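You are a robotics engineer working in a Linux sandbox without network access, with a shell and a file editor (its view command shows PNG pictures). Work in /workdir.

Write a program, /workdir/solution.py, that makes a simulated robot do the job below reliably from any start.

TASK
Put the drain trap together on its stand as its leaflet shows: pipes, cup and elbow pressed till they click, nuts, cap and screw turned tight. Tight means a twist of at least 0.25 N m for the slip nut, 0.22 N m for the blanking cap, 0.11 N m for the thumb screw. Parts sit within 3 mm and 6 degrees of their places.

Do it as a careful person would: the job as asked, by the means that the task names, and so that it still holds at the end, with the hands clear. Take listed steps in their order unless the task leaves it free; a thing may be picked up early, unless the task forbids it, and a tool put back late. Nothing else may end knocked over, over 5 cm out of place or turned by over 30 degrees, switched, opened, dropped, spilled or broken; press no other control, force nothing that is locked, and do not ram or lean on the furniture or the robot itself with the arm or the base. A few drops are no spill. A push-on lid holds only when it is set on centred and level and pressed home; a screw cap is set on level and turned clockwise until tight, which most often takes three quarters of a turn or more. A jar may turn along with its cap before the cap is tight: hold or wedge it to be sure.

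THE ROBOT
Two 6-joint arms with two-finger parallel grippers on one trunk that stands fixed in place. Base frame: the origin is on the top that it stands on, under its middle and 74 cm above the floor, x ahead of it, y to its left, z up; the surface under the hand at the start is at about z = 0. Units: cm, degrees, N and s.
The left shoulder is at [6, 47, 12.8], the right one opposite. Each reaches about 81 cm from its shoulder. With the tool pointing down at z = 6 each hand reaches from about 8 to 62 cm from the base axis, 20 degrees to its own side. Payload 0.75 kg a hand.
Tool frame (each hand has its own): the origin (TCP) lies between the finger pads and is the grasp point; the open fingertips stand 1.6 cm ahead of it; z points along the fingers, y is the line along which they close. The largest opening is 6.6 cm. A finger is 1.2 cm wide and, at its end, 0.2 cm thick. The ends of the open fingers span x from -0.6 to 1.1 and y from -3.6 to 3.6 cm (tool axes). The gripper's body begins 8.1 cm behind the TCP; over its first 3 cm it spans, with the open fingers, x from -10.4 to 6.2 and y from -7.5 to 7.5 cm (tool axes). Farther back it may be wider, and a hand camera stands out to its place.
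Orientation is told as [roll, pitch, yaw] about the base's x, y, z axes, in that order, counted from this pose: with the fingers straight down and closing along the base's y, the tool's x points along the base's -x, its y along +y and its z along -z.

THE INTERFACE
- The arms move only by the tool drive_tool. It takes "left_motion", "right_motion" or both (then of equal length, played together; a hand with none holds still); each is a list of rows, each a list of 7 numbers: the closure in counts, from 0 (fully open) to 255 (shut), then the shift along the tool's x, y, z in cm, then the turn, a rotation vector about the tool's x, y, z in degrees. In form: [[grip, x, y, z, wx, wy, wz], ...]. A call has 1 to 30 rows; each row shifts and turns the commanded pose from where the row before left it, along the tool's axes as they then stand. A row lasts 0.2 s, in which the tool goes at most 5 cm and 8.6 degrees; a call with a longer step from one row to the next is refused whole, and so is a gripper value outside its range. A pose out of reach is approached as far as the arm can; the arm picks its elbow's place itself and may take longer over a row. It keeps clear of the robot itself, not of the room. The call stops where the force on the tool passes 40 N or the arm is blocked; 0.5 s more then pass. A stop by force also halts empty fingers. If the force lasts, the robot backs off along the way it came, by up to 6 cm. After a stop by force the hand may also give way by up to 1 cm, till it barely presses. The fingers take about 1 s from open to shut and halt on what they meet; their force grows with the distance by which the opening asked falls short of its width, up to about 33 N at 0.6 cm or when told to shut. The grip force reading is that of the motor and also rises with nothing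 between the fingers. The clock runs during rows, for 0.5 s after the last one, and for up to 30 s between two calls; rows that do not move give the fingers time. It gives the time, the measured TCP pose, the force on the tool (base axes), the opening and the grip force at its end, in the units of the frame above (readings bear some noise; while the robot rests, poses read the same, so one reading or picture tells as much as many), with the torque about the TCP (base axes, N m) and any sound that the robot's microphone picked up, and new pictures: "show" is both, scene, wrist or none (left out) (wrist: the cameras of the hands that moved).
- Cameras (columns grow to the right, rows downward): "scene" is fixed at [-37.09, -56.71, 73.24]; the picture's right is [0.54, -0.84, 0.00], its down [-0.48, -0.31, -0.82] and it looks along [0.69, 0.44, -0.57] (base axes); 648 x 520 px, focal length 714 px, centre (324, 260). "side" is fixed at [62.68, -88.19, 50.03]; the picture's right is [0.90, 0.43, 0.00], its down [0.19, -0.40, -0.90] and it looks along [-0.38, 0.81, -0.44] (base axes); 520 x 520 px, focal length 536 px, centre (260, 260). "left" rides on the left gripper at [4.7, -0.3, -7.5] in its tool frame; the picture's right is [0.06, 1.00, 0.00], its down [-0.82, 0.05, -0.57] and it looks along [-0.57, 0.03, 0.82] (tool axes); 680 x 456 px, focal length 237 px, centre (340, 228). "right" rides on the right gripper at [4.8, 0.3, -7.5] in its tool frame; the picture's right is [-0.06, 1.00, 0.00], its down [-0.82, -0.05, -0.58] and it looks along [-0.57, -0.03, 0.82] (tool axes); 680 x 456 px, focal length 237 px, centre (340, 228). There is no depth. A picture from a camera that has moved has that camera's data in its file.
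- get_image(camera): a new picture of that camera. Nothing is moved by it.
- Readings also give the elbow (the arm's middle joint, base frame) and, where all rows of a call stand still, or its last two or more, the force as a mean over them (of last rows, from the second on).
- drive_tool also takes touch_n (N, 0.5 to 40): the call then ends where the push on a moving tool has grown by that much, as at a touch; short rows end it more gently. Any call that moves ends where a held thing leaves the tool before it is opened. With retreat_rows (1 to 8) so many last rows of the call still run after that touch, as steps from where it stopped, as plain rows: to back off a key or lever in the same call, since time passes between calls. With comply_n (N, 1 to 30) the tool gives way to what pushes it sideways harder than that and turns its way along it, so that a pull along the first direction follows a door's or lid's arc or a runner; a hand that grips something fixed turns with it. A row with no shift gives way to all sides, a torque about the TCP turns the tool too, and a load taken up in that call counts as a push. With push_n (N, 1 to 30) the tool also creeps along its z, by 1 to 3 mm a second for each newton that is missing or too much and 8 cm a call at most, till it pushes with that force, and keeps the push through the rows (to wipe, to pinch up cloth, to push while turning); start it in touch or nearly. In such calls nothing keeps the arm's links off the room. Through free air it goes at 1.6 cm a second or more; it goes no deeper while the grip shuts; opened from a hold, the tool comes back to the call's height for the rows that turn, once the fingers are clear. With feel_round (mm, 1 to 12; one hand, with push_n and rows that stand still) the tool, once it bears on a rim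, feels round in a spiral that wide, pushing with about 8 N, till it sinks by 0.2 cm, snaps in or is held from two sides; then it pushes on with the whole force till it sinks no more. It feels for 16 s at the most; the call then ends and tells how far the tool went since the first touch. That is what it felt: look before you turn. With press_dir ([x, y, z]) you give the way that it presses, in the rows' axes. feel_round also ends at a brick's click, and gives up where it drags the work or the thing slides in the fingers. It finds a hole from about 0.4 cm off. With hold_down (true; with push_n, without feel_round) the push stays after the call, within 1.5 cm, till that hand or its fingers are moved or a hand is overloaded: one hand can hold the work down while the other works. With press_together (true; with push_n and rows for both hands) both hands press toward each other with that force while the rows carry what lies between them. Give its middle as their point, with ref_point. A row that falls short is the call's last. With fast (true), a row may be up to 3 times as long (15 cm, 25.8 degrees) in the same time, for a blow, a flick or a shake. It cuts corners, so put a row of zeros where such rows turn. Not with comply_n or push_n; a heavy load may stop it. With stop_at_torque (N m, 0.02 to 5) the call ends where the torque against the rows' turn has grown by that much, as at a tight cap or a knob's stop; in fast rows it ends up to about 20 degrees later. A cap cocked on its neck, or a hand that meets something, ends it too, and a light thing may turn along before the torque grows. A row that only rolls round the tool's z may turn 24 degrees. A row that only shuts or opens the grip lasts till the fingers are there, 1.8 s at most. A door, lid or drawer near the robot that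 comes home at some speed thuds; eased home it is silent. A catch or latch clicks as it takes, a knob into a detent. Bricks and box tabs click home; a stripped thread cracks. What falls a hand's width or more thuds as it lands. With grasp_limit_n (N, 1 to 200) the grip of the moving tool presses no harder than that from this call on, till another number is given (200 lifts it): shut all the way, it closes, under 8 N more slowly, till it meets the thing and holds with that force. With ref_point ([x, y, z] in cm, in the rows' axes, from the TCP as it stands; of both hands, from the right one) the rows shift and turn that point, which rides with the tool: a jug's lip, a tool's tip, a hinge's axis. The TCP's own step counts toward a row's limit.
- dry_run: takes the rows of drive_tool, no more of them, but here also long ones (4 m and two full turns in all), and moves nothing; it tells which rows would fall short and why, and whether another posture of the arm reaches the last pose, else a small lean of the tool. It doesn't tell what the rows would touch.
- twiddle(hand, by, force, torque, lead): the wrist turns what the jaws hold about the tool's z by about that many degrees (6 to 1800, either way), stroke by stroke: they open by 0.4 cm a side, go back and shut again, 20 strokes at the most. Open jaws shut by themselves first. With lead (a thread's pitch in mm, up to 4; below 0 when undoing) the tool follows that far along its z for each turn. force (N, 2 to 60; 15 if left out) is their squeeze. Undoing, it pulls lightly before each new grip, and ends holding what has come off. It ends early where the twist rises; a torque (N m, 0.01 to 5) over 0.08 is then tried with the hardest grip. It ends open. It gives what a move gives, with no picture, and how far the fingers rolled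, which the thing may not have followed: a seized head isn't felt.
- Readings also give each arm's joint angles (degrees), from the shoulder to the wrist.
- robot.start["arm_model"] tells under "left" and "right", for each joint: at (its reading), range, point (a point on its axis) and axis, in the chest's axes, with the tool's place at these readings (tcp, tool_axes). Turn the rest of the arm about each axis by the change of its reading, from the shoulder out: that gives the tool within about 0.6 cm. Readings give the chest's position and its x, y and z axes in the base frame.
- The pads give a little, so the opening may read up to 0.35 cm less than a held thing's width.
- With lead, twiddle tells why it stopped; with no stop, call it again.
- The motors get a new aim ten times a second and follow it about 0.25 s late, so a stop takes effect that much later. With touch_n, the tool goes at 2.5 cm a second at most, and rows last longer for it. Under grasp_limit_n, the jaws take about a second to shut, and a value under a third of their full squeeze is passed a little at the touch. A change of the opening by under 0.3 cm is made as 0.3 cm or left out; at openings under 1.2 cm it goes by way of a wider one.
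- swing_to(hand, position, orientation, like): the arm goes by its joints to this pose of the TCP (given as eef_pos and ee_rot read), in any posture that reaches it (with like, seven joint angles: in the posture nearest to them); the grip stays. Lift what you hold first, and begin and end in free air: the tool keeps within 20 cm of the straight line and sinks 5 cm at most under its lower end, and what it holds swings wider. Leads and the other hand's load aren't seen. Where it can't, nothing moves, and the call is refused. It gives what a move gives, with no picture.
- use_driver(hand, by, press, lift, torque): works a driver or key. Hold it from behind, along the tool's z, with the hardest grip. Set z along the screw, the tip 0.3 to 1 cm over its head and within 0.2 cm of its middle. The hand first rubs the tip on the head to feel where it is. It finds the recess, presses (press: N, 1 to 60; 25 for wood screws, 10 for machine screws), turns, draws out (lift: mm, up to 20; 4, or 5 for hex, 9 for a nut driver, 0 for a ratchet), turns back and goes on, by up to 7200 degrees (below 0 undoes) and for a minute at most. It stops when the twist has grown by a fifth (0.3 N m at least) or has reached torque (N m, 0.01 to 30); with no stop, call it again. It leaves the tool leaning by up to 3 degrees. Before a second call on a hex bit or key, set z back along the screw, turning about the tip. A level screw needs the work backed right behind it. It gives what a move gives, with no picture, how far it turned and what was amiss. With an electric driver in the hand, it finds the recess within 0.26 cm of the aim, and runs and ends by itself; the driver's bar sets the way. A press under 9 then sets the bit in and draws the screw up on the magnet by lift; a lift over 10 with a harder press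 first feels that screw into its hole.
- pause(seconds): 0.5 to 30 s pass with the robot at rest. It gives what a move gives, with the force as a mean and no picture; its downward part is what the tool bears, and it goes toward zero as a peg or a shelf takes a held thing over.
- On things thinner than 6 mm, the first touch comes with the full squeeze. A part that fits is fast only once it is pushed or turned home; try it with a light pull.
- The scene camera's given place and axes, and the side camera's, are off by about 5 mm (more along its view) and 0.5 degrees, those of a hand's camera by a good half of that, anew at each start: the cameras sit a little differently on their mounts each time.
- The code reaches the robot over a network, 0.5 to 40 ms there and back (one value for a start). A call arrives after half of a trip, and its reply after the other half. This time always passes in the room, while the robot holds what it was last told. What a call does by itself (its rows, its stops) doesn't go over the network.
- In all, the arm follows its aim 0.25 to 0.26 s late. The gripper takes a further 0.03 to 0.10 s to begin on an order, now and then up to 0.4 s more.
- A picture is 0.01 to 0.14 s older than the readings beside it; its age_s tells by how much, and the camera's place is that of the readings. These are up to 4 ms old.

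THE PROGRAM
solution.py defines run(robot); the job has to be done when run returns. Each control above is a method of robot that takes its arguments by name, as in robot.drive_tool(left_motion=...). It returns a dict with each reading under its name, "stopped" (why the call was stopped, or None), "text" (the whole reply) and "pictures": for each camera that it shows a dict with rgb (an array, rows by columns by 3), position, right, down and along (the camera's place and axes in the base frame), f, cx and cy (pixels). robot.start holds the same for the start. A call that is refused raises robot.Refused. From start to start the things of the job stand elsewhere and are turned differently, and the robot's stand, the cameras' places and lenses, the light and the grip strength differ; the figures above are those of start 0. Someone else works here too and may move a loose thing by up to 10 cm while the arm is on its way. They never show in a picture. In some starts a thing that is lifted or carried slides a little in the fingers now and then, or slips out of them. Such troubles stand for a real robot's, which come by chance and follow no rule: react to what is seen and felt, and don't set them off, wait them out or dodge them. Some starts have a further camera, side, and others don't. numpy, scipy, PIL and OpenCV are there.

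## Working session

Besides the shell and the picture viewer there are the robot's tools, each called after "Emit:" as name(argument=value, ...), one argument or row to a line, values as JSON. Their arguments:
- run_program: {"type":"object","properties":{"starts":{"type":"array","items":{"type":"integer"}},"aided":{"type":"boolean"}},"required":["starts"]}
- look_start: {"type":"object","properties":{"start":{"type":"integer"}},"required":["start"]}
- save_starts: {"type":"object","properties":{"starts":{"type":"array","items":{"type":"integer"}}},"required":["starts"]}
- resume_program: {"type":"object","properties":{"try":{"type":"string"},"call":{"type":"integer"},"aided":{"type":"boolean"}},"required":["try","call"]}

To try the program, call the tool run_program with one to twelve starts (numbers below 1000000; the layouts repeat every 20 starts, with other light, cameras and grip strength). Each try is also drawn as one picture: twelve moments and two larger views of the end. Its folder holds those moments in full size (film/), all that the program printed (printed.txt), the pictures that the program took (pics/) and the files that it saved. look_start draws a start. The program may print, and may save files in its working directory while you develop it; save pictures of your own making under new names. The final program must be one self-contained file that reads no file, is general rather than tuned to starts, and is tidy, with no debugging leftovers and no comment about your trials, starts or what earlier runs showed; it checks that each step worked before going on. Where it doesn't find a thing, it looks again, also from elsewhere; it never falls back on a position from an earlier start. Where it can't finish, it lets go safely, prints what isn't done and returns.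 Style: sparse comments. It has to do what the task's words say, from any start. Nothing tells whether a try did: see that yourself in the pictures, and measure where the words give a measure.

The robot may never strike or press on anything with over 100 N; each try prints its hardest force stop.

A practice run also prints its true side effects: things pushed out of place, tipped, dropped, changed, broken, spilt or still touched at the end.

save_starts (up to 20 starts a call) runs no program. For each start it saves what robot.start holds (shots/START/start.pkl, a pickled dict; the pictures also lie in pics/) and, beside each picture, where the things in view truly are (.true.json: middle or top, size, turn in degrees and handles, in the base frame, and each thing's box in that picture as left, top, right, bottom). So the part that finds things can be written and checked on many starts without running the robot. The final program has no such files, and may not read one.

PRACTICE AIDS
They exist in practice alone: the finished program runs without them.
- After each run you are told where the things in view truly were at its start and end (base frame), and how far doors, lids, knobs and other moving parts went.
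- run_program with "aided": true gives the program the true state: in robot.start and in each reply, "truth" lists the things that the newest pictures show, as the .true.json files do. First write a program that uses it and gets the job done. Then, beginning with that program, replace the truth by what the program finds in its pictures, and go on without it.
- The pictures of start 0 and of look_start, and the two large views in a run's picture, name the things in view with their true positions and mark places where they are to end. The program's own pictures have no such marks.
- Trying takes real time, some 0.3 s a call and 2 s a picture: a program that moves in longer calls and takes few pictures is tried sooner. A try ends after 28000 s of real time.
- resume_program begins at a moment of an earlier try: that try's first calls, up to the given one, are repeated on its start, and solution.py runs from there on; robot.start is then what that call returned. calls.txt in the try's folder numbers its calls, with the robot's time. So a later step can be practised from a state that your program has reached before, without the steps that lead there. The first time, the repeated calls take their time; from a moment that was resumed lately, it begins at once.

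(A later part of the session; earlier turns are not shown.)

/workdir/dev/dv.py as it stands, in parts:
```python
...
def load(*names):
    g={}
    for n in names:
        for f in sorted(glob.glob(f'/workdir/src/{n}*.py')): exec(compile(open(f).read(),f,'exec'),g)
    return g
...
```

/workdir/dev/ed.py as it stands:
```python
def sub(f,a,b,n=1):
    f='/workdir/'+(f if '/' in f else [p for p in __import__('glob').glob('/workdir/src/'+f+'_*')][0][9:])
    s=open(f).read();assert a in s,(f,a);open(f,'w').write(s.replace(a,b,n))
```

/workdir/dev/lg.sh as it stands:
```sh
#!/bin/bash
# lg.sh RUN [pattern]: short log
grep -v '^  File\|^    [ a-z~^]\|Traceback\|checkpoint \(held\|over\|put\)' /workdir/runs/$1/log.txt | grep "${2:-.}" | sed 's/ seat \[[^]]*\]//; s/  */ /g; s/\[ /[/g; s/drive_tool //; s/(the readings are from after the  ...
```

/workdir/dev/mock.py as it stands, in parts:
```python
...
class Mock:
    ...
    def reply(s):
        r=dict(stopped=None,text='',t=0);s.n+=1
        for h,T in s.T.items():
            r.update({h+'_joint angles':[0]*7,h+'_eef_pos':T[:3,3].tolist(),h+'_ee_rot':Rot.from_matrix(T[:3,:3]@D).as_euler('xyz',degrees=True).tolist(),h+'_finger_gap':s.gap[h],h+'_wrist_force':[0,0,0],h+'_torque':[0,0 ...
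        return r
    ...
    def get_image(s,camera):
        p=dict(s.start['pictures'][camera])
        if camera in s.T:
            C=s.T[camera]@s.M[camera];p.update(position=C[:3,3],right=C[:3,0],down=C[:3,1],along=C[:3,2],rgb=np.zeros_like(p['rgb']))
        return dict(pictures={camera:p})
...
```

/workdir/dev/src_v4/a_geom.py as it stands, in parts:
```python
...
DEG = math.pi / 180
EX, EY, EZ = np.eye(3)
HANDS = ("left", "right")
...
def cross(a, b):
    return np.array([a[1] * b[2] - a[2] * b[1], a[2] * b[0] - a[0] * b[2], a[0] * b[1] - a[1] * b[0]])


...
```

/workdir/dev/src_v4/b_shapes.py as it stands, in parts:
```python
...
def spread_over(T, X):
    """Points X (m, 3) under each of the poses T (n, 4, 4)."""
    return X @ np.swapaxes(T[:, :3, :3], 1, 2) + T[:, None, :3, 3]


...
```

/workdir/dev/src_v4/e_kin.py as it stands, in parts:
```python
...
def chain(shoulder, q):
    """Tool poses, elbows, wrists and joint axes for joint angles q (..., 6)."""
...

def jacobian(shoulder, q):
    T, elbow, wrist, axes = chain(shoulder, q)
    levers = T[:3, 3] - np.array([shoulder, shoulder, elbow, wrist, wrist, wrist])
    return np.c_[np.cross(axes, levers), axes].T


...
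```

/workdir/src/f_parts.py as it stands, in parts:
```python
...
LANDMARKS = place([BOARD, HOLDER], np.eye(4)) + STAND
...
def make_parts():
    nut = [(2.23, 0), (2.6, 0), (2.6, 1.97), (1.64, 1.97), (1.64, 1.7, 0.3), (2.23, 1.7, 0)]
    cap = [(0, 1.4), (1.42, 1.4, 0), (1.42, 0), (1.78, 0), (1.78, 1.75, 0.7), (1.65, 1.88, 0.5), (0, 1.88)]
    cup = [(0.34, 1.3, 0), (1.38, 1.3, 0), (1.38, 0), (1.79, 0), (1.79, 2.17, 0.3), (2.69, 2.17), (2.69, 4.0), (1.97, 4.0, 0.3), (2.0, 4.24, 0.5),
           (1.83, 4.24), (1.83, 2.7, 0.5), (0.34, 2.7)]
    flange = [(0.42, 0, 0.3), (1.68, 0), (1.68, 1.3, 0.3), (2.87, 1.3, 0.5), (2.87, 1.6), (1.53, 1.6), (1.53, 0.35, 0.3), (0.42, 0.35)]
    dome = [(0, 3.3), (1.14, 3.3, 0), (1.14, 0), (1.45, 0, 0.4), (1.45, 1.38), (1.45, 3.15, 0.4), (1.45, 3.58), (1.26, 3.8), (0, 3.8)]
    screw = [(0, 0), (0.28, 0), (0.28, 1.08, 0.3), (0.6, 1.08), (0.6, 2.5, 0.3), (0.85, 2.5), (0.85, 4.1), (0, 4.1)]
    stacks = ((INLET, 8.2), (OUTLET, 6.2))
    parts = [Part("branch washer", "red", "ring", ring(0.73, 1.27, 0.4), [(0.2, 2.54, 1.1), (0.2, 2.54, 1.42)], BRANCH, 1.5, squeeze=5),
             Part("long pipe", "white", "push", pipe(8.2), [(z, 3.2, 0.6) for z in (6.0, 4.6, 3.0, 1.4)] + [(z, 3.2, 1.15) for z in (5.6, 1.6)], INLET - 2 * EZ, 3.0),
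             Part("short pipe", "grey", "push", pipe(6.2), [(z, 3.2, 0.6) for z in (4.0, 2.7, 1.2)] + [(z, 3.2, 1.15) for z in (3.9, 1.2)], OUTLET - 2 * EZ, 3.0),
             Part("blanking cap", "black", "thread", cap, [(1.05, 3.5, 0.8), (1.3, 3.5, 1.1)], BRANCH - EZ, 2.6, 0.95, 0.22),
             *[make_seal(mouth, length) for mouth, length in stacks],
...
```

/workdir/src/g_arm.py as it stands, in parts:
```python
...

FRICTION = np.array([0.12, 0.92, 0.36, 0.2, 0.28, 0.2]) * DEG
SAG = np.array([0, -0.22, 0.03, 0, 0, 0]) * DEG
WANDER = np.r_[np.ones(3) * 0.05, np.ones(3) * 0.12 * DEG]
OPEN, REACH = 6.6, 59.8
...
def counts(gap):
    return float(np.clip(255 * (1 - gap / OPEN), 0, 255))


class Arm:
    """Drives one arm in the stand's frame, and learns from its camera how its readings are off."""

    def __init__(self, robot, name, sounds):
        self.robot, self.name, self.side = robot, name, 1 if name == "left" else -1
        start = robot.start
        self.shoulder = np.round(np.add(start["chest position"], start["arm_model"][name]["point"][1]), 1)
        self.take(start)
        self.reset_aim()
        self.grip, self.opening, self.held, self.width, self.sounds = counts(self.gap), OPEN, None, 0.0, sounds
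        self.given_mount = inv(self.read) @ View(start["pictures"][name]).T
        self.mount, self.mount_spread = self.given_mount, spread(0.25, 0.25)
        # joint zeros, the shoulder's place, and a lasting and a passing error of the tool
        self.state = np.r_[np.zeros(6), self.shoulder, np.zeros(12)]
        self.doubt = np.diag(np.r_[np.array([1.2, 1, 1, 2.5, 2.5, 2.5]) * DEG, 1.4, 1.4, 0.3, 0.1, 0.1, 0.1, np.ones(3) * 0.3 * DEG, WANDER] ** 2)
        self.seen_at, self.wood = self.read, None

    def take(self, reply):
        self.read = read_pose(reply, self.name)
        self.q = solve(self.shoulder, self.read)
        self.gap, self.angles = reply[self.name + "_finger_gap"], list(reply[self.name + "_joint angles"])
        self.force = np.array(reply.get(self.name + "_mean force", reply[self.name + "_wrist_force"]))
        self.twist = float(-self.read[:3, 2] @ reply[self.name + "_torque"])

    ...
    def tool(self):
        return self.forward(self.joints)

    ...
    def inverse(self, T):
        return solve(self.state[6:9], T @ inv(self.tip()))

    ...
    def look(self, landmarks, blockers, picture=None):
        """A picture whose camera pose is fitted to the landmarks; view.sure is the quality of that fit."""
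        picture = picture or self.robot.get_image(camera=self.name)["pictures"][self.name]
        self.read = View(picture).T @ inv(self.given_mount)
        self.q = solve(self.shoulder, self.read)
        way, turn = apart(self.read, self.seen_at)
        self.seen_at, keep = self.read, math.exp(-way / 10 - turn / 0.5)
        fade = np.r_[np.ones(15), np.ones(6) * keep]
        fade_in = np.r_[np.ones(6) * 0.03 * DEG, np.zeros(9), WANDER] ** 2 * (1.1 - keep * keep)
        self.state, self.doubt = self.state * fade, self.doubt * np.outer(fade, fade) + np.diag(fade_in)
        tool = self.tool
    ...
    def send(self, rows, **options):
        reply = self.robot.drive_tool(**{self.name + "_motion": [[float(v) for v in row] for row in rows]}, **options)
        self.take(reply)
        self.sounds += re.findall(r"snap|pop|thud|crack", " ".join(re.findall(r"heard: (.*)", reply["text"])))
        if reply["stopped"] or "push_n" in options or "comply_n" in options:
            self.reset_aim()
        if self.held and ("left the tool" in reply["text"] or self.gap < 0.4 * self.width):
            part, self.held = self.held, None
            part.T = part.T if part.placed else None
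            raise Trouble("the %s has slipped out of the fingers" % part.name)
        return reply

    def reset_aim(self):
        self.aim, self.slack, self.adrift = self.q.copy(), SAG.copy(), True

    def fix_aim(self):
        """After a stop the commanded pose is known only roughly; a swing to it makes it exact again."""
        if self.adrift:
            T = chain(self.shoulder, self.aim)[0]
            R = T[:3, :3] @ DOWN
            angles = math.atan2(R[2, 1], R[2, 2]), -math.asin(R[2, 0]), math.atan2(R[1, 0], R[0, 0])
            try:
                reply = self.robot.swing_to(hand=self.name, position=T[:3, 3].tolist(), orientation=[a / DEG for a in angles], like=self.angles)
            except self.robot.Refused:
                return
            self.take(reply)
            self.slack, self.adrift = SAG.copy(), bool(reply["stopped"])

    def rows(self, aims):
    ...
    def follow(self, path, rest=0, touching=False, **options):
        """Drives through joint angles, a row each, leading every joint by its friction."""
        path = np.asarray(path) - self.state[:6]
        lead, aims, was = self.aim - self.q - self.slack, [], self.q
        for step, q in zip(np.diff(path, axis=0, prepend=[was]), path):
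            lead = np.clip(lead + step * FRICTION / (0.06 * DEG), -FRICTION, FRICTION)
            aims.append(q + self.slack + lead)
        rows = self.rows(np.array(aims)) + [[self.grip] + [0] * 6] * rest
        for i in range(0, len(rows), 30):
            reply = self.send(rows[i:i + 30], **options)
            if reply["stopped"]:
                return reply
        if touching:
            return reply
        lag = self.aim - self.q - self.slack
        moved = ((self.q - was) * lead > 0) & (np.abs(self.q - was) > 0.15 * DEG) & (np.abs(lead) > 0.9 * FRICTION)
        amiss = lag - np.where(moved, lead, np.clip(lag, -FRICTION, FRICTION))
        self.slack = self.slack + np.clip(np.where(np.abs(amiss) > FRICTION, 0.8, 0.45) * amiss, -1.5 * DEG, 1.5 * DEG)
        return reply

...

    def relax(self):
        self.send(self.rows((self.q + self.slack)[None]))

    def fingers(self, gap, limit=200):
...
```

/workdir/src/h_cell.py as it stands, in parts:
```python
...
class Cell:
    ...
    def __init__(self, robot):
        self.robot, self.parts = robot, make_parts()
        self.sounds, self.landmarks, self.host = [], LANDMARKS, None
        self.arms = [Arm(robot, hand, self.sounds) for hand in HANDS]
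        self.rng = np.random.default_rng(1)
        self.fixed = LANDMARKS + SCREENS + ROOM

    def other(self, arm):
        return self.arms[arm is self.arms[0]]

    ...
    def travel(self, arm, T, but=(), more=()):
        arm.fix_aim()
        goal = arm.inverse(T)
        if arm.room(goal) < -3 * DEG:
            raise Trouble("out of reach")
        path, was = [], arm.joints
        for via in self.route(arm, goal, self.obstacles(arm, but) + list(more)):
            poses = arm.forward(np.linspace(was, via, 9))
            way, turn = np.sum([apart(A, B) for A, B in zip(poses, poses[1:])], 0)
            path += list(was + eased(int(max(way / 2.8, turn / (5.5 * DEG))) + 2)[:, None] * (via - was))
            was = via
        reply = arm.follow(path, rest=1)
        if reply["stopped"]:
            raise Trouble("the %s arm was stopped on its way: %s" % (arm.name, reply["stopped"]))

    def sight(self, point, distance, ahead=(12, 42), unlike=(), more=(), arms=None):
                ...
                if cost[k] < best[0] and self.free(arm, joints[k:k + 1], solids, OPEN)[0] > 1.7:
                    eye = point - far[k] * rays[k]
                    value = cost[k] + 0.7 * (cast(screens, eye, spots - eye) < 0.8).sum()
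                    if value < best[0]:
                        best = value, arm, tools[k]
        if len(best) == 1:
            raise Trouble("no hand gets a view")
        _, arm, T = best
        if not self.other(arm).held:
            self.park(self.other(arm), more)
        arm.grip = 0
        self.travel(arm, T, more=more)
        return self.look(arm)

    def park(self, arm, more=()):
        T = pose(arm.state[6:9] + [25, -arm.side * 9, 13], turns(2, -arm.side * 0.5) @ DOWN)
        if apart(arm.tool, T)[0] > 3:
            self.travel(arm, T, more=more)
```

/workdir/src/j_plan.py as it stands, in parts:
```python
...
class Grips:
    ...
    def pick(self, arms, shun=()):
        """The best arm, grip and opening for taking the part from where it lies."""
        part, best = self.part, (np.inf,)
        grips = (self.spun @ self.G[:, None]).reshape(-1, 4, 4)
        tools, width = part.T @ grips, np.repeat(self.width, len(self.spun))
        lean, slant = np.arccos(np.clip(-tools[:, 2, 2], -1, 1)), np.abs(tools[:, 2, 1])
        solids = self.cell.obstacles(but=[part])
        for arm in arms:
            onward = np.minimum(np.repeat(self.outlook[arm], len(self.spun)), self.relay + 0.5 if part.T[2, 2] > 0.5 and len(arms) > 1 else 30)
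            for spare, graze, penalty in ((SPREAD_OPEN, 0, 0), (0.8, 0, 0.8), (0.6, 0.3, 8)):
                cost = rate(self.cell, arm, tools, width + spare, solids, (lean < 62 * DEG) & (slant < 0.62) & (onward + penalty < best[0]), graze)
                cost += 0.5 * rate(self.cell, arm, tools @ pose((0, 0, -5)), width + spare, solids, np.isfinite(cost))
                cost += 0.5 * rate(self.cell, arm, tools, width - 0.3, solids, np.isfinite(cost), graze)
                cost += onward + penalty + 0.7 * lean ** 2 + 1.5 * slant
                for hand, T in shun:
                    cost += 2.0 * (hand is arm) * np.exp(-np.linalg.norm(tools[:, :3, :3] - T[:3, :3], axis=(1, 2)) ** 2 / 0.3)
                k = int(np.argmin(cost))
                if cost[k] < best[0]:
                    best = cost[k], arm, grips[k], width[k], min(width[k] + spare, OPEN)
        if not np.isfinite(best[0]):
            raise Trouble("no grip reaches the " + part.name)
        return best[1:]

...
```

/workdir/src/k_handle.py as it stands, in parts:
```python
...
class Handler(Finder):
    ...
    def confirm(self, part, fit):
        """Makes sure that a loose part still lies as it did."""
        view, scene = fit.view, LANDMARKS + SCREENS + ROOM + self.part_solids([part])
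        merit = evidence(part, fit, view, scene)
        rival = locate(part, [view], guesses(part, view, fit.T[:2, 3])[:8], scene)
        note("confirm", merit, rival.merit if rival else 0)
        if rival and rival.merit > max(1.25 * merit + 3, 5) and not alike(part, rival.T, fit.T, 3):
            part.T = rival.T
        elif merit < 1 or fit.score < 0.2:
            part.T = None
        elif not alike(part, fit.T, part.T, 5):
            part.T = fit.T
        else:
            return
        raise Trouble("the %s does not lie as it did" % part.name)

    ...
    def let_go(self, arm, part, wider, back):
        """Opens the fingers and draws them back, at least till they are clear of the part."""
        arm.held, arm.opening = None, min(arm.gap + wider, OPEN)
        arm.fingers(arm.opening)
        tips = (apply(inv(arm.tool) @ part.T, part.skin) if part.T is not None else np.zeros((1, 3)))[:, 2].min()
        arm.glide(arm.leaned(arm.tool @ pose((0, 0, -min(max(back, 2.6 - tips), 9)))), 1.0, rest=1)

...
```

```bash
cd /workdir; cat dev/sv.py | head -50; python3 - <<'E'
import sys;sys.path.insert(0,'/workdir/dev')
import pickle,numpy as np
np.set_printoptions(precision=2,suppress=True)
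for s in range(12):
    f=open('runs/034_start%d/views.pkl'%s,'rb');R=[]
    while True:
        try:R.append(pickle.load(f))
        except Exception:break
    L=open('runs/034_start%d/log.txt'%s).read().split('\n')
    for l in L:
        if ' grab ' in l and ' 0.80 ' in l:
            n=int(l.split()[0][1:]);r=[r for r in R if r['n']<n and 'watch' in r['words']][-1]
            T,gap=r['tools'][r['arm']];F=r['fit']
            print(s,l[:36].ljust(36),'tool-part',T[:3,3]+T[:3,2]*3.9-F[:3,3],'y',T[:3,1],'z',T[:3,2],'ring',F[:3,3]-[-3.5,20,0],'gap %.1f'%gap)
E
```

```text
"""sv.py RUN sel [scale] [crop]: show logged views. sel = comma list of call numbers or a word"""
import sys;sys.path.insert(0,'/workdir/dev')
from dv import *
G=load('a','b','c','d','e','f')
def recs(run):
    f=open(sorted(glob.glob(f'/workdir/runs/{run}*/views.pkl'),key=len)[0],'rb');out=[]
    while True:
        try: out.append(pickle.load(f))
        except Exception: return out
def vw(e):
    rgb=cv2.imdecode(e['png'],1)
    v=G['View'](dict(rgb=rgb,f=e['f'],cx=e['c'][0]+.5,cy=e['c'][1]+.5),e['T']);v.free=np.unpackbits(e['free'])[:rgb.shape[0]*rgb.shape[1]].reshape(rgb.shape[:2]).copy();v.e=e;v.sure=e['sure'];return v
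if __name__=='__main__':
    run,sel=sys.argv[1:3];scale=float(sys.argv[3]) if len(sys.argv)>3 else .7;half=int(sys.argv[4]) if len(sys.argv)>4 else 0
    over=len(sys.argv)<=5
    R=recs(run);R=[e for e in R if (str(e['n']) in sel.split(',') or any(s in ' '.join(e['words']) for s in sel.split(',') if not s.isdigit()))]
    parts=G['make_parts']();ims=[]
    for e in R:
        v=vw(e);sets=[];p=next((p for p in parts if p.name in e['words']),None)
        blk=G['SCREENS']
        sets=[v.edges(G['LANDMARKS'],blk,9.)[0]] if over else []
        crop=None
        if p is not None and e['fit'] is not None:
            if over: sets.append(v.edges(p.solids(e['fit']),(),6.)[0])
            if half: u=v.project(e['fit'][:3,3])[0];crop=(u[0]-half,u[1]-half,u[0]+half,u[1]+half)
        elif half: u=v.project(G['INLET']+[0,0,3])[0];crop=(u[0]-half,u[1]-half,u[0]+half,u[1]+half)
        ims.append(draw(v,sets,scale,crop))
    cols=max(1,int(1500//ims[0].shape[1]))
    sheet(ims,'/workdir/v/s.png',cols,['%d %s %.2f %.2f'%(e['n'],' '.join(e['words'])[:22],e['sure'],e['score']) for e in R])
0 #214 grab 0.12 0.00 0.80 F 2.0 0.1   tool-part [-0.48  2.3   0.41] y [-0.26  0.97 -0.03] z [-0.28 -0.1  -0.95] ring [-0.01  0.13  2.1 ] gap 2.3
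0 #232 grab 0.09 0.00 0.80 F 25.3 0.2  tool-part [-1.31 -2.09  0.49] y [ 0.57  0.82 -0.04] z [-0.17  0.07 -0.98] ring [0.1  0.13 2.07] gap 2.3
0 #245 grab 0.11 0.55 0.80 F 13.6 0.0  tool-part [ 2.32 -0.69  0.56] y [-0.93  0.37  0.05] z [-0.1  -0.12 -0.99] ring [ 0.03 -0.16  2.  ] gap 2.3
1 #184 grab 0.07 0.56 0.80 F 14.2 0.0  tool-part [0.16 2.42 0.16] y [ 0.   1.  -0.1] z [-0.23 -0.09 -0.97] ring [-0.04  0.17  2.07] gap 2.3
1 #204 grab 0.09 0.71 0.80 F 0.1 24.6  tool-part [2.5  0.82 0.53] y [0.91 0.42 0.  ] z [-0.02  0.04 -1.  ] ring [-10.94 -10.79   0.32] gap 2.3
2 #186 grab 0.08 0.57 0.80 F 13.7 0.1  tool-part [0.28 2.54 0.12] y [-0.    1.   -0.06] z [-0.11 -0.06 -0.99] ring [-0.05  0.15  2.05] gap 2.3
2 #206 grab 0.03 0.70 0.80 F 0.2 23.1  tool-part [ 1.46 -2.05  0.22] y [-0.56  0.83 -0.01] z [ 0.05  0.02 -1.  ] ring [ -8.21 -15.32   0.3 ] gap 2.3
3 #284 grab 0.13 0.56 0.80 F 13.5 0.1  tool-part [0.19 2.4  0.36] y [ 0.    1.   -0.03] z [-0.1  -0.03 -0.99] ring [-0.09  0.14  2.16] gap 2.3
4 #189 grab 0.12 0.55 0.80 F 13.1 0.0  tool-part [0.34 2.38 0.01] y [-0.    1.   -0.08] z [-0.26 -0.08 -0.96] ring [-0.03  0.14  2.07] gap 2.3
4 #211 grab 0.03 0.67 0.80 F 0.0 25.8  tool-part [ 1.98 -1.35  0.43] y [-0.8   0.6   0.01] z [ 0.03  0.06 -1.  ] ring [ -8.57 -14.97   0.27] gap 2.2
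5 #214 grab 0.10 0.74 0.80 F 11.9 0.0  tool-part [1.98 1.47 0.25] y [ 0.71  0.7  -0.07] z [-0.09 -0.01 -1.  ] ring [-0.03  0.08  2.02] gap 2.3
7 #181 grab 0.12 0.59 0.80 F 17.3 0.0  tool-part [0.23 2.46 0.19] y [-0.    1.   -0.01] z [-0.08 -0.01 -1.  ] ring [-0.09  0.12  2.05] gap 2.3
7 #204 grab 0.26 0.70 0.80 F 0.1 24.0  tool-part [ 1.85 -1.56  0.54] y [-0.72  0.69  0.01] z [ 0.04  0.06 -1.  ] ring [ -8.21 -10.93   0.22] gap 2.4
8 #308 grab 0.09 0.61 0.80 F 13.6 0.1  tool-part [-0.34  2.29  0.17] y [-0.26  0.96 -0.09] z [-0.23 -0.15 -0.96] ring [-0.02  0.18  2.06] gap 2.3
8 #327 grab 0.04 0.70 0.80 F 0.1 24.0  tool-part [2.37 0.12 0.45] y [ 0.98  0.2  -0.03] z [-0.02 -0.03 -1.  ] ring [ -9.19 -16.17   0.27] gap 2.3
9 #271 grab 0.07 0.57 0.80 F 12.0 0.0  tool-part [0.21 2.55 0.25] y [-0.    1.   -0.01] z [-0.08 -0.01 -1.  ] ring [-0.09  0.12  2.07] gap 2.3
9 #294 grab 0.12 0.62 0.80 F 0.1 11.9  tool-part [2.14 1.48 0.76] y [ 0.8  0.6 -0. ] z [-0.03  0.04 -1.  ] ring [-11.    -8.74   0.28] gap 2.3
10 #319 grab 0.10 0.00 0.80 F 7.5 0.1   tool-part [ 2.39 -0.74  0.59] y [ 0.96 -0.26  0.06] z [ 0.04 -0.08 -1.  ] ring [-0.09  0.22  2.03] gap 2.3
10 #335 grab 0.11 0.65 0.80 F 11.9 0.1  tool-part [ 1.12 -2.    0.26] y [-0.38  0.92  0.01] z [ 0.02  0.02 -1.  ] ring [0.07 0.08 2.05] gap 2.3
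11 #181 grab 0.04 0.00 0.80 F 2.5 0.0   tool-part [ 2.3  -0.25  0.82] y [-0.96  0.26 -0.1 ] z [ 0.06 -0.15 -0.99] ring [-0.02  0.03  2.21] gap 2.4
11 #200 grab 0.12 0.03 0.80 F 0.1 0.0   tool-part [ 1.78 -1.74  0.53] y [ 0.78 -0.62 -0.05] z [ 0.11  0.22 -0.97] ring [-0.12  0.25  2.08] gap 2.3
11 #215 grab 0.07 0.62 0.80 F 14.0 0.0  tool-part [-0.41  2.38  0.36] y [-0.25  0.97 -0.06] z [-0.14 -0.1  -0.98] ring [-0.24  0.32  2.11] gap 2.3
11 #237 grab 0.10 0.59 0.80 F 0.0 13.8  tool-part [1.4  2.04 0.61] y [-0.66 -0.75 -0.01] z [-0.09  0.09 -0.99] ring [ -8.05 -13.31   0.31] gap 2.4
```

```bash
cd /workdir; echo 9; dev/lg.sh 034_start9 | grep -B9 -A3 -m1 'stopped on its way' | cut -c1-200;  echo 4; dev/lg.sh 034_start4 | grep -B12 -A6 -m1 'out of reach' | cut -c1-170; echo 5; dev/lg.sh 034_start5 | grep  'TROUBLE\|touch\|held thumb' | cut -c1-170
```

```text
9
 #402 t702 {'push_n': 8, 'feel_round': 3}: the right tool went since the first touch: [-0.05, -0.31, 0.02] | stopped in row 12 (right hand): it sank and bears again, or is held from two side
#402 pressed 8 {'feel_round': 3} 0.48 [0.39 1.48 11.4 ]
#403 down -0.10 [0.01 -0.06 0.4 ] [-6.11 -9.25 -0.86]
 #404 t719 {'push_n': 8, 'feel_round': 3}: the right tool went since the first touch: [0.86, -0.54, 0.17] | heard: pop
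#404 pressed 8 {'feel_round': 3} 0.55 [-2.42 -0.61 13.16]
#405 hold right waste flange sure 0.28 score 0.34 n165 [-0.12 0.01 -0.06] [-0. 0.7 -0. ] wide 0.42
#405 set 0.65 0.99 1.70
#405 TRUE TROUBLE the waste flange does not go in waste flange [0.8 0.5 21. ] tilt 14 yaw 60.00 believed [0.87 0.58 20.4 ] tilt 2
 #410 t728 : stopped in row 18 (left hand): the force on the tool passed its limit at 40 N  (hand on the other arm)
#410 TRUE TROUBLE the left arm was stopped on its way: stopped in row 18 (left hand): the force on the tool passed its limit at 40 N  (hand on the other arm); the commanded pose is now the m
#421 hold right waste flange sure 0.61 score 0.39 n172 [-0.07 0.09 -0.07] [-2.2 7.4 0. ] wide 0.41
#425 watch right waste flange sure 0.74 score 0.51 n158 [-0.21 -0.04 -0.19] [-2.8 1.4 -0. ]
#427 spy right waste gasket sure 0.54 score 0.74 n163 12.27 [0.03 0.08 -0. ] 0.91
4
#156 hold right waste cup sure 0.59 score 0.50 n253 [0. 0. -0.] [0. -0.1 -0. ] wide 0.50
#161 hold right waste cup sure 0.60 score 0.48 n253 [0. 0. -0.] [-0. -0. 0.] wide 0.48
#164 hold right waste cup sure 0.61 score 0.47 n253 [-0. 0. 0.] [-0. -0.1 0. ] wide 0.47
#169 down 1.17 [-0. 0.09 1.3 ] [7.82 10.27 4.48]
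#170 down 0.60 [0.08 0.07 0.48] [8.75 11.53 4.02]
 #171 t304 {'push_n': 16}: 
#171 pressed 16 {} 0.11 [6.51 7.11 13.12]
 #172 t305 {'push_n': 19}: 
#172 pressed 19 {} 0.08 [5.1 4.69 21.01]
 #173 t307 {'push_n': 22}: heard: snap
#173 pressed 22 {} -0.22 [4.73 3.26 23.29]
#174 TRUE !down waste cup [0. 1. 18.] tilt 0 yaw -95.00 believed [0.19 1.22 17.85] tilt 4
 #176 t309 : right hand out of reach, approached as far as the arm can: row 1 (row 1: the arm can't take that pose from this posture; short by 0.0 cm and 3.0 degrees)
#178 spy right waste cup sure 0.60 score 0.51 n282 19.81 [0.02 -0.01 0.07] 0.13
#178 TRUE put waste cup [0. 1. 18.] tilt 0 yaw -95.00 believed [0.02 1.06 18.14] tilt 0
#178 TRUE step waste cup [0. 1. 18.] tilt 0 yaw -95.00 believed [0. 1.07 18.07] tilt 0
== step done waste cup at t 311 cpu 60
#183 watch left waste gasket sure 0.77 score 0.60 n124 [-0.05 0.04 0.04] [-4.7 3.7 0.1]
#183 confirm 11.09 6.94
5
#279 TRUE TROUBLE the waste flange does not lie as it did waste flange unknown [14.4 14.3 1.7] 
#458 TRUE held thumb screw [9.1 6. 9.9] tilt 78 yaw 60.00 believed [9.1 6.17 9.94] tilt 79
#520 TRUE TROUBLE the thumb screw does not find its way in thumb screw [-0.2 0.7 21.4] tilt 1 yaw 159.00 believed [-0.08 0.87 21.22] tilt 4
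#524 TRUE held thumb screw [-0.1 0.9 24.3] tilt 5 yaw 159.00 believed [0.07 1.09 24.16] tilt 9
#552 TRUE !touch thumb screw [0. 0.9 21. ] tilt 1 yaw 159.00 believed [0.05 0.97 20.79] tilt 0
#593 TRUE TROUBLE the thumb screw has slipped out of the fingers thumb screw [0.8 0.8 20.8] tilt 4 yaw -133.00 believed [-0.11 0.83 21.72] tilt 0
#685 TRUE TROUBLE the thumb screw has slipped out of the fingers thumb screw [0.4 0.3 20.8] tilt 4 yaw -173.00 believed [0.07 0.82 21.81] tilt 0
```

```bash
cd /workdir; grep -h 'TRUE \(put\|!down\|held\|found\) waste flange' runs/034_start*/log.txt | sed 's/waste flange//g; s/yaw [-0-9.]*//; s/  */ /g' | sort -k3,3 -s | cut -c1-110 | head -50; cat dev/cal2.py | head -60; python3 dev/sv.py 034_start8 385,381,376,373,370,367 2.2 75 >/dev/null; dev/lg.sh 034_start8 'flange' 130 | head -20
```

```text
#331 TRUE !down [ 0. 1.1 20.5] tilt 3 believed [-0.01 1.17 20.28] tilt 1
#424 TRUE !down [ 0. 0.7 20. ] tilt 3 believed [ 0.12 0.82 19.82] tilt 0
#380 TRUE !down [ 0. 1. 20.2] tilt 2 believed [ 0.01 1.14 20.07] tilt 0
#389 TRUE !down [-0.1 1. 20.3] tilt 3 believed [-0.02 1.13 20.2 ] tilt 2
#271 TRUE !down [ 0. 1.1 19.9] tilt 3 believed [ 0.04 1.25 19.83] tilt 0
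#367 TRUE !down [ 0. 0.8 20.2] tilt 3 believed [ 0.04 0.99 20.1 ] tilt 0
#395 TRUE !down [ 0. 1.1 19.9] tilt 2 believed [ 0.03 1.08 19.65] tilt 0
#254 TRUE !down [ 0.1 1. 20.3] tilt 2 believed [ 0.03 1.15 20.09] tilt 2
#381 TRUE !down [ 0. 1. 20.] tilt 3 believed [-0.09 1.16 19.61] tilt 0
#465 TRUE !down [ 0.1 1.3 20.6] tilt 11 believed [ 0.01 0.99 20.27] tilt 2
#70 TRUE found 53 [ 5. 20. 1.7] tilt 0 believed [ 5.09 20.08 1.49] tilt 1
#71 TRUE found 55 [12.3 5.7 1.7] tilt 0 believed [12.28 5.78 1.64] tilt 1
#383 TRUE found 59 [12.3 5.7 1.7] tilt 0 believed [11.45 -4.23 1.49] tilt 1
#79 TRUE found 60 [ 5. 20. 1.7] tilt 0 believed [ 5.02 20.07 1.59] tilt 1
#230 TRUE found 64 [ 5. 20. 1.7] tilt 0 believed [ 5.07 20.11 1.49] tilt 0
#77 TRUE found 44 [18.5 14.1 1.5] tilt 34 believed [18.46 14.22 1.46] tilt 34
#338 TRUE found 51 [18.5 14.1 1.5] tilt 34 believed [18.43 14.17 1.34] tilt 33
#75 TRUE found 59 [12.4 13. 1.7] tilt 0 believed [12.44 13.15 1.59] tilt 1
#78 TRUE found 48 [19.9 3.6 1.2] tilt 14 believed [19.87 3.52 1.14] tilt 14
#218 TRUE found 46 [19.9 3.6 1.2] tilt 14 believed [19.94 3.62 1.1 ] tilt 13
#357 TRUE found 58 [19.9 3.6 1.2] tilt 14 believed [19.89 3.6 1.1 ] tilt 14
#405 TRUE found 58 [19.9 3.6 1.2] tilt 14 believed [19.89 3.6 1.1 ] tilt 14
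#74 TRUE found 58 [ 5. 17.6 1.7] tilt 0 believed [ 5.03 17.73 1.63] tilt 1
#74 TRUE found 50 [18.8 -4.4 1.4] tilt 25 believed [18.85 -4.43 1.33] tilt 27
#359 TRUE found 56 [18.8 -4.4 1.4] tilt 25 believed [14.44 14.3 1.63] tilt 1
#89 TRUE found 54 [ 4.1 16.9 1.7] tilt 0 believed [ 4.12 17.08 1.68] tilt 0
#331 TRUE found 66 [ 4.1 16.9 1.7] tilt 0 believed [ 4.16 16.96 1.59] tilt 0
#378 TRUE found 66 [ 4.1 16.9 1.7] tilt 0 believed [ 4.16 16.96 1.59] tilt 0
#507 TRUE found 60 [ 4.1 16.9 1.7] tilt 0 believed [ 4.93 16.61 1.58] tilt 1
#69 TRUE found 52 [11. 1.1 1.7] tilt 0 believed [11.06 1.12 1.75] tilt 1
#86 TRUE found 57 [15.3 -7.8 1.7] tilt 0 believed [15.31 -7.78 1.65] tilt 1
#180 TRUE found 51 [15.3 -7.8 1.7] tilt 0 believed [15.33 -7.9 1.68] tilt 0
#61 TRUE found 64 [13.2 11.5 1.7] tilt 0 believed [13.25 11.64 1.65] tilt 0
#142 TRUE found 59 [13.2 11.5 1.7] tilt 0 believed [12.76 4.92 1.64] tilt 0
#308 TRUE held [-12.2 12.7 5.1] tilt 1 believed [-12.17 12.72 4.93] tilt 2
#258 TRUE held [12.4 5.6 5.5] tilt 1 believed [12.43 5.66 5.43] tilt 1
#396 TRUE held [11.2 -4.3 5.8] tilt 1 believed [11.31 -4.31 5.61] tilt 3
#363 TRUE held [ 4.9 20.1 6.1] tilt 0 believed [ 4.89 20.25 5.95] tilt 1
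#370 TRUE held [13.3 -6. 5.6] tilt 1 believed [13.42 -5.86 5.34] tilt 1
#256 TRUE held [-11.9 9.5 4.6] tilt 1 believed [-11.91 9.51 4.53] tilt 2
#261 TRUE held [-11.8 9.8 4.5] tilt 1 believed [-11.83 9.87 4.38] tilt 2
#348 TRUE held [10.2 -6.9 5.5] tilt 1 believed [10.23 -6.94 5.39] tilt 3
#368 TRUE held [14.3 14.4 5.7] tilt 1 believed [14.3 14.48 5.45] tilt 4
#237 TRUE held [10.8 1.1 5.3] tilt 1 believed [10.78 1.08 5.3 ] tilt 1
#360 TRUE held [15.3 -7.8 6. ] tilt 0 believed [15.33 -7.76 5.83] tilt 3
#357 TRUE held [12.4 4.5 5.4] tilt 1 believed [12.49 4.47 5.23] tilt 3
#383 TRUE held [-0.1 1. 24.3] tilt 8 believed [-0.1 1.03 23.94] tilt 1
#436 TRUE held [ 9.8 -14.9 5.8] tilt 1 believed [ 9.79 -15.03 5.53] tilt 1
#335 TRUE put [ 0. 1.1 19.8] tilt 0 believed [ 0.08 1.07 19.6 ] tilt 1
#428 TRUE put [-0.1 1.1 19.8] tilt 0 believed [ 0.03 1.16 19.55] tilt 0
"""cal2.py PART: coordinate search on a part's outline over logged views"""
import sys;sys.path.insert(0,'/workdir/dev')
from sv import *
globals().update(G)
M={'waste cup':(dict(a=1.8,R=2.6,z1=2.06,z2=4.0,l0=1.95,l1=1.88,b=1.72,w=2.7,h=0.33),'R',lambda a,R,z1,z2,l0,l1,b,w,h:[(h,1.3,0),(1.38,1.3,0),(1.38,0),(a,0),(a,z1,0.3),(R,z1),(R,z2),(l0,z2,0.3),(l1,4.24,0.5),(b,4.24),(b,w,0.5),(h,w)]),
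'waste flange':(dict(h=.36,a=1.62,z1=1.3,R=2.8,z2=1.5,t=2.72,c=1.5,z3=1.5,w=1.42,f=.3),'R',lambda h,a,z1,R,z2,t,c,z3,w,f:[(h,0,0.3),(a,0),(a,z1,0.3),(R,z1,0.5),(R,z2),(t,1.6,0.5),(c,1.6),(w,z3,0.3),(w,f,0.3),(h,f)]),
'waste gasket':(dict(i=1.9,R=2.8,t=.4),'R',lambda i,R,t:ring(i,R,t)),
'thumb screw':(dict(a=.28,z1=1.05,b=.56,z2=2.6,R=.87,H=4.1),'H',lambda a,z1,b,z2,R,H:[(0,0),(a,0),(a,z1,0.3),(b,z1),(b,z2,0.3),(R,z2),(R,H),(0,H)]),
'strainer dome':(dict(i=1.14,R=1.45,z1=1.38,z2=3.15,z3=3.58,t=1.26,H=3.8),'R',lambda i,R,z1,z2,z3,t,H:[(0,3.3),(i,3.3,0),(i,0),(R,0,0.4),(R,z1),(R,z2,0.4),(R,z3),(t,H),(0,H)])}
name=sys.argv[1];p,fixed,make=M[name];part=next(q for q in make_parts() if q.name==name)
for a in sys.argv[2:]: k,v=a.split('=');p[k]=float(v)
V=[]
for run in sorted(glob.glob('/workdir/runs/03[3-9]_*'))+sorted(glob.glob('/workdir/runs/0[23][0-2]_*')):
    if os.path.exists(run+'/views.pkl'):
        for e in recs(os.path.basename(run)):
            if name in e['words'] and e['words'][0] in('hold','watch') and e['score']>.3 and 'png' in e: V.append((run[-10:],e))
V=V[::max(1,len(V)//22)];print(len(V),'views');vs=[vw(e) for _,e in V];Ts=[e['fit'] for _,e in V]
N=[]
def value(p,keep=False):
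    sh=[Lathe(make(**p),pose((0,0,-part.half)))];fits=[refine([v],edges_for(sh),T,spread(.3,3),reach=2,rounds=2) for v,T in zip(vs,Ts)]
    if keep: Ts[:]=[f.T for f in fits]
    N.extend([f.count for f in fits] if not N else []);return np.mean([(f.score-.3)*f.count/n+.3 for f,n in zip(fits,N)])
print('was',np.mean([e['score'] for _,e in V]).round(3));value(p,True);best=value(p,True)
for step in(.06,.03,.015):
    for k in p:
        if k in fixed.split()+os.environ.get('FIX','').split(): continue
        for s in(1,-1):
            while True:
                q=dict(p);q[k]=round(q[k]+s*step,3);v=value(q)
                if v<=best+.0004: break
                p=q;best=value(p,True)
    print(round(best,3),p)
for (r,e),T in zip(V,Ts):
    if e['words'][0]=='watch' and e['sure']>.42: print(r,e['n'],'z %.2f was %.2f tilt %.0f'%(T[2,3],e['fit'][2,3],angle(T[:3,2],EZ)/DEG),end='; ')
#33 spot [2.8 -37.6 0.4] sure 0.69 {'short pipe': np.float64(9.7), 'slip nut': np.float64(10.6), 'waste cup': np.float64(15.4), 'o
#35 spot [4.8 -36.4 3.7] sure 0.70 {'short pipe': np.float64(11.1), 'blanking cap': np.float64(5.9), 'slip nut': np.float64(14.0),
#39 spot [7.6 -25.6 2.4] sure 0.63 {'slip nut': np.float64(57.5), 'waste cup': np.float64(17.5), 'waste flange': np.float64(26.0),
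#53 spot [16. -10. 4.6] sure 0.69 {'short pipe': np.float64(8.5), 'slip nut': np.float64(14.4), 'outlet elbow': np.float64(16.6), 
#55 spot [15.2 -7.6 2.4] sure 0.69 {'short pipe': np.float64(13.2), 'slip nut': np.float64(18.9), 'waste cup': np.float64(23.3), '
#63 spot [11.6 6. 4.6] sure 0.61 {'long pipe': np.float64(50.4), 'short pipe': np.float64(20.5), 'waste cup': np.float64(3.4), 'wa
#68 spot [26.8 17.2 3.8] sure 0.00 {'slip nut': np.float64(4.7), 'waste flange': np.float64(3.8)}
#70 spot [24.4 17.6 3.7] sure 0.00 {'long pipe': np.float64(3.7), 'waste cup': np.float64(5.6), 'outlet elbow': np.float64(6.5), '
#78 spot [4.4 32. 2.4] sure 0.65 {'slip nut': np.float64(54.4), 'waste cup': np.float64(12.0), 'outlet elbow': np.float64(4.5), 'w
#80 spot [6. 32.4 4.6] sure 0.65 {'slip nut': np.float64(55.6), 'waste cup': np.float64(8.4), 'waste flange': np.float64(16.1)}
#84 spot [15.2 40.8 3.7] sure 0.00 {'long pipe': np.float64(9.1), 'short pipe': np.float64(15.9), 'slip nut': np.float64(22.3), 'w
#86 spot [14.8 42.8 0.4] sure 0.00 {'long pipe': np.float64(4.1), 'short pipe': np.float64(19.0), 'slip nut': np.float64(23.9), 'w
#86 TRUE found waste flange 57 waste flange [15.3 -7.8 1.7] tilt 0 yaw 148.00 believed [15.31 -7.78 1.65] tilt 1
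#133 spot [2.8 -37.2 0.4] sure 0.78 {'short pipe': np.float64(13.8), 'slip nut': np.float64(10.4), 'waste cup': np.float64(13.3), 
#137 spot [4.8 -36.8 3.7] sure 0.60 {'short pipe': np.float64(10.0), 'waste cup': np.float64(11.5), 'outlet elbow': np.float64(39.
#141 spot [7.6 -25.6 2.4] sure 0.78 {'slip nut': np.float64(55.8), 'waste cup': np.float64(15.5), 'waste flange': np.float64(20.4)
#153 spot [14.4 -10. 4.6] sure 0.60 {'short pipe': np.float64(6.0), 'blanking cap': np.float64(3.4), 'slip nut': np.float64(9.3), 
#155 spot [15.6 -7.6 2.4] sure 0.63 {'slip nut': np.float64(13.9), 'waste cup': np.float64(6.9), 'outlet elbow': np.float64(14.3),
#168 spot [5.2 30.4 4.6] sure 0.00 {'slip nut': np.float64(58.9), 'waste cup': np.float64(20.0), 'waste flange': np.float64(24.7)}
#170 spot [4. 31.6 2.4] sure 0.00 {'slip nut': np.float64(60.9), 'waste cup': np.float64(19.9), 'outlet elbow': np.float64(3.5), '
```

```bash
cd /workdir; cp -r src dev/src_v5; cat dev/ed.py; cd dev; cat > /tmp/e1.py <<'E'
import sys;sys.path.insert(0,'/workdir/dev')
from ed import *
sub('e','''def jacobian(shoulder, q):''','''def levers(shoulder, q, ahead):
    """The torque on each joint of a unit force that lifts a point of the tool's axis."""
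    T, elbow, wrist, axes = chain(shoulder, q)
    pivots = np.stack(np.broadcast_arrays(shoulder, shoulder, elbow, wrist, wrist, wrist), -2)
    return np.cross(axes, (T[..., :3, 3] + ahead * T[..., :3, 2])[..., None, :] - pivots)[..., 2]


def jacobian(shoulder, q):''')
sub('g','''FRICTION = np.array([0.12, 0.92, 0.36, 0.2, 0.28, 0.2]) * DEG
SAG = np.array([0, -0.22, 0.03, 0, 0, 0]) * DEG
''','''FRICTION = np.array([0.16, 1.09, 0.41, 0.14, 0.22, 0.22]) * DEG
SAG = np.array([0, 0.028, 0.0134, 0.036, 0.0187, 0]) * DEG      # for each cm of the hand's lever
STIFFNESS = np.array([4300, 26500, 22700, 1000, 3700, 1000])    # N cm / rad
''')
sub('g','''class Arm:
    """Drives one arm in the stand's frame, and learns from its camera how its readings are off."""

    def __init__(self, robot, name, sounds):
        self.robot, self.name, self.side = robot, name, 1 if name == "left" else -1
''','''class Ears:
    """Counts the push fits that are heard to be open, and notes when something has fallen."""

    def __init__(self):
        self.open, self.alarm = 0, False

    def hear(self, reply):
        for sound in re.findall(r"snap|pop|thud|crack", " ".join(re.findall(r"heard: (.*)", reply["text"]))):
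            self.open = max(self.open + (sound == "pop") - (sound == "snap"), 0)
            self.alarm |= sound in ("thud", "crack")
        return reply


class Arm:
    """Drives one arm in the stand's frame, and learns from its camera how its readings are off."""

    def __init__(self, robot, name, ears):
        self.robot, self.name, self.ears, self.side = robot, name, ears, 1 if name == "left" else -1
''')
sub('g','''        self.grip, self.opening, self.held, self.width, self.sounds = counts(self.gap), OPEN, None, 0.0, sounds
''','''        self.grip, self.opening, self.held, self.width = counts(self.gap), OPEN, None, 0.0
''')
sub('g','''picture = picture or self.robot.get_image(camera=self.name)["pictures"][self.name]''','''picture = picture or self.ears.hear(self.robot.get_image(camera=self.name))["pictures"][self.name]''')
sub('g','''        self.take(reply)
        self.sounds += re.findall(r"snap|pop|thud|crack", " ".join(re.findall(r"heard: (.*)", reply["text"])))
        if reply["stopped"] or "push_n" in options or "comply_n" in options:
            self.reset_aim()
''','''        self.take(self.ears.hear(reply))
        if reply["stopped"] or "push_n" in options:
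            self.reset_aim()
''')
sub('g','''        self.aim, self.slack, self.adrift = self.q.copy(), SAG.copy(), True
''','''        self.aim, self.slack, self.adrift = self.q.copy(), np.zeros(6), True

    def poise(self, q, push=0):
        """The aim that holds the joints at q against the arm's weight, and pushes down with that force."""
        return q + self.slack + SAG * levers(self.shoulder, q, -8) - push * levers(self.shoulder, q, 1) / STIFFNESS
''')
sub('g','''            T = chain(self.shoulder, self.aim)[0]
''','''            self.slack = np.zeros(6)
            aim = self.poise(self.q)
            T = chain(self.shoulder, aim)[0]
''')
sub('g','''            self.take(reply)
            self.slack, self.adrift = SAG.copy(), bool(reply["stopped"])
''','''            self.take(self.ears.hear(reply))
            self.aim, self.adrift = self.q.copy() if reply["stopped"] else aim, bool(reply["stopped"])
''')
sub('g','''        lead, aims, was = self.aim - self.q - self.slack, [], self.q
        for step, q in zip(np.diff(path, axis=0, prepend=[was]), path):
            lead = np.clip(lead + step * FRICTION / (0.06 * DEG), -FRICTION, FRICTION)
            aims.append(q + self.slack + lead)
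''','''        lead, aims, was = self.aim - self.poise(self.q), [], self.q
        for step, aim in zip(np.diff(path, axis=0, prepend=[was]), self.poise(path)):
            lead = np.clip(lead + step * FRICTION / (0.06 * DEG), -FRICTION, FRICTION)
            aims.append(aim + lead)
''')
sub('g','''        lag = self.aim - self.q - self.slack
''','''        lag = self.aim - self.poise(self.q)
''')
sub('g','''        self.slack = self.slack + np.clip(np.where(np.abs(amiss) > FRICTION, 0.8, 0.45) * amiss, -1.5 * DEG, 1.5 * DEG)
''','''        most = (2 if self.adrift else 0.7) * DEG
        self.slack = np.clip(self.slack + np.where(np.abs(amiss) > FRICTION, 0.7, 0.4) * amiss, -most, most)
''')
sub('g','''    def relax(self):
        self.send(self.rows((self.q + self.slack)[None]))
''','''    def bear(self, T, push):
        """Keeps the pose T and pushes down by the joints that carry the force, so that the hand does not tilt."""
        aim = self.poise(self.inverse(T) - self.state[:6], push)
        return self.send(self.rows(np.linspace(self.aim, aim, int(np.abs(aim - self.aim).max() / (0.6 * DEG)) + 2)[1:]))

    def relax(self):
        self.bear(self.tool, 0)

    def feel_round(self, force):
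        self.send([[self.grip] + [0] * 6] * 12, push_n=force, press_dir=(-self.tool[2, :3]).tolist(), feel_round=3)
        self.fix_aim()
''')
sub('h','''self.sounds, self.landmarks, self.host = [], LANDMARKS, None
        self.arms = [Arm(robot, hand, self.sounds) for hand in HANDS]''','''self.ears, self.landmarks, self.host = Ears(), LANDMARKS, None
        self.arms = [Arm(robot, hand, self.ears) for hand in HANDS]''')
sub('h','''        arm.fix_aim()
        goal = arm.inverse(T)
''','''        arm.fix_aim()
        goal, arm.slack = arm.inverse(T), 0.5 * arm.slack
''')
sub('h','''        if not self.other(arm).held:
            self.park(self.other(arm), more)
''','''        self.park(self.other(arm), more)
''')
sub('k','''        elif merit < 1 or fit.score < 0.2:''','''        elif fit.score < (0.4 if merit < 1 else 0.2):''')
sub('k','''max(back, 2.6 - tips)''','''max(back, 3.3 - tips)''')
sub('j','''                cost += onward + penalty + 0.7 * lean ** 2 + 1.5 * slant
''','''                cost += onward + penalty + 0.7 * lean ** 2 + 1.5 * slant
                if part.sink and part.T[2, 3] > 1.7:    # on its peg a ring rocks, except where the bar bears it
                    cost += 0.5 * np.abs(spread_over(tools, 1.5 * EZ[None])[:, 0, 0] - part.T[0, 3])
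''')
sub('f','''    flange = [(0.42, 0, 0.3), (1.68, 0), (1.68, 1.3, 0.3), (2.87, 1.3, 0.5), (2.87, 1.6), (1.53, 1.6), (1.53, 0.35, 0.3), (0.42, 0.35)]''',
'''    flange = [(0.41, 0, 0.3), (1.655, 0), (1.655, 1.3, 0.3), (2.825, 1.3, 0.5), (2.825, 1.6), (1.505, 1.6), (1.505, 0.35, 0.3), (0.41, 0.35)]''')
E
python3 /tmp/e1.py; cd ..; grep -n 'sounds\|\.sight(' src/*.py | cut -c1-170
```

```text
def sub(f,a,b,n=1):
    f='/workdir/'+(f if '/' in f else [p for p in __import__('glob').glob('/workdir/src/'+f+'_*')][0][9:])
    s=open(f).read();assert a in s,(f,a);open(f,'w').write(s.replace(a,b,n))
src/i_find.py:228:                views.append(self.sight(np.array([x, y, 1.5]), 22, (36, 48), more=UNSEEN, arms=[self.arms[int(y < 0)]]))
src/i_find.py:263:                    views.append(self.prepare(self.sight(P, 14, more=UNSEEN)))
src/l_fit.py:79:        heard = len(self.sounds)
src/l_fit.py:82:        return "snap" in self.sounds[heard:]
src/l_fit.py:86:        part, heard = arm.held, len(self.sounds)
src/l_fit.py:92:            if "snap" not in self.sounds[heard:] and -0.35 < self.height(arm) < part.rim - 0.25:
src/l_fit.py:94:        part.clicked = "snap" in self.sounds[heard:]
src/l_fit.py:172:            views.append(view or self.sight(T[:3, 3], 13, (15, 40), views))
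src/m_job.py:59:        popped = "pop" in self.sounds
src/m_job.py:60:        self.sounds.clear()
src/m_job.py:78:            self.sounds.append("doubt")
src/m_job.py:88:                if set(self.sounds) - {"snap"}:
```

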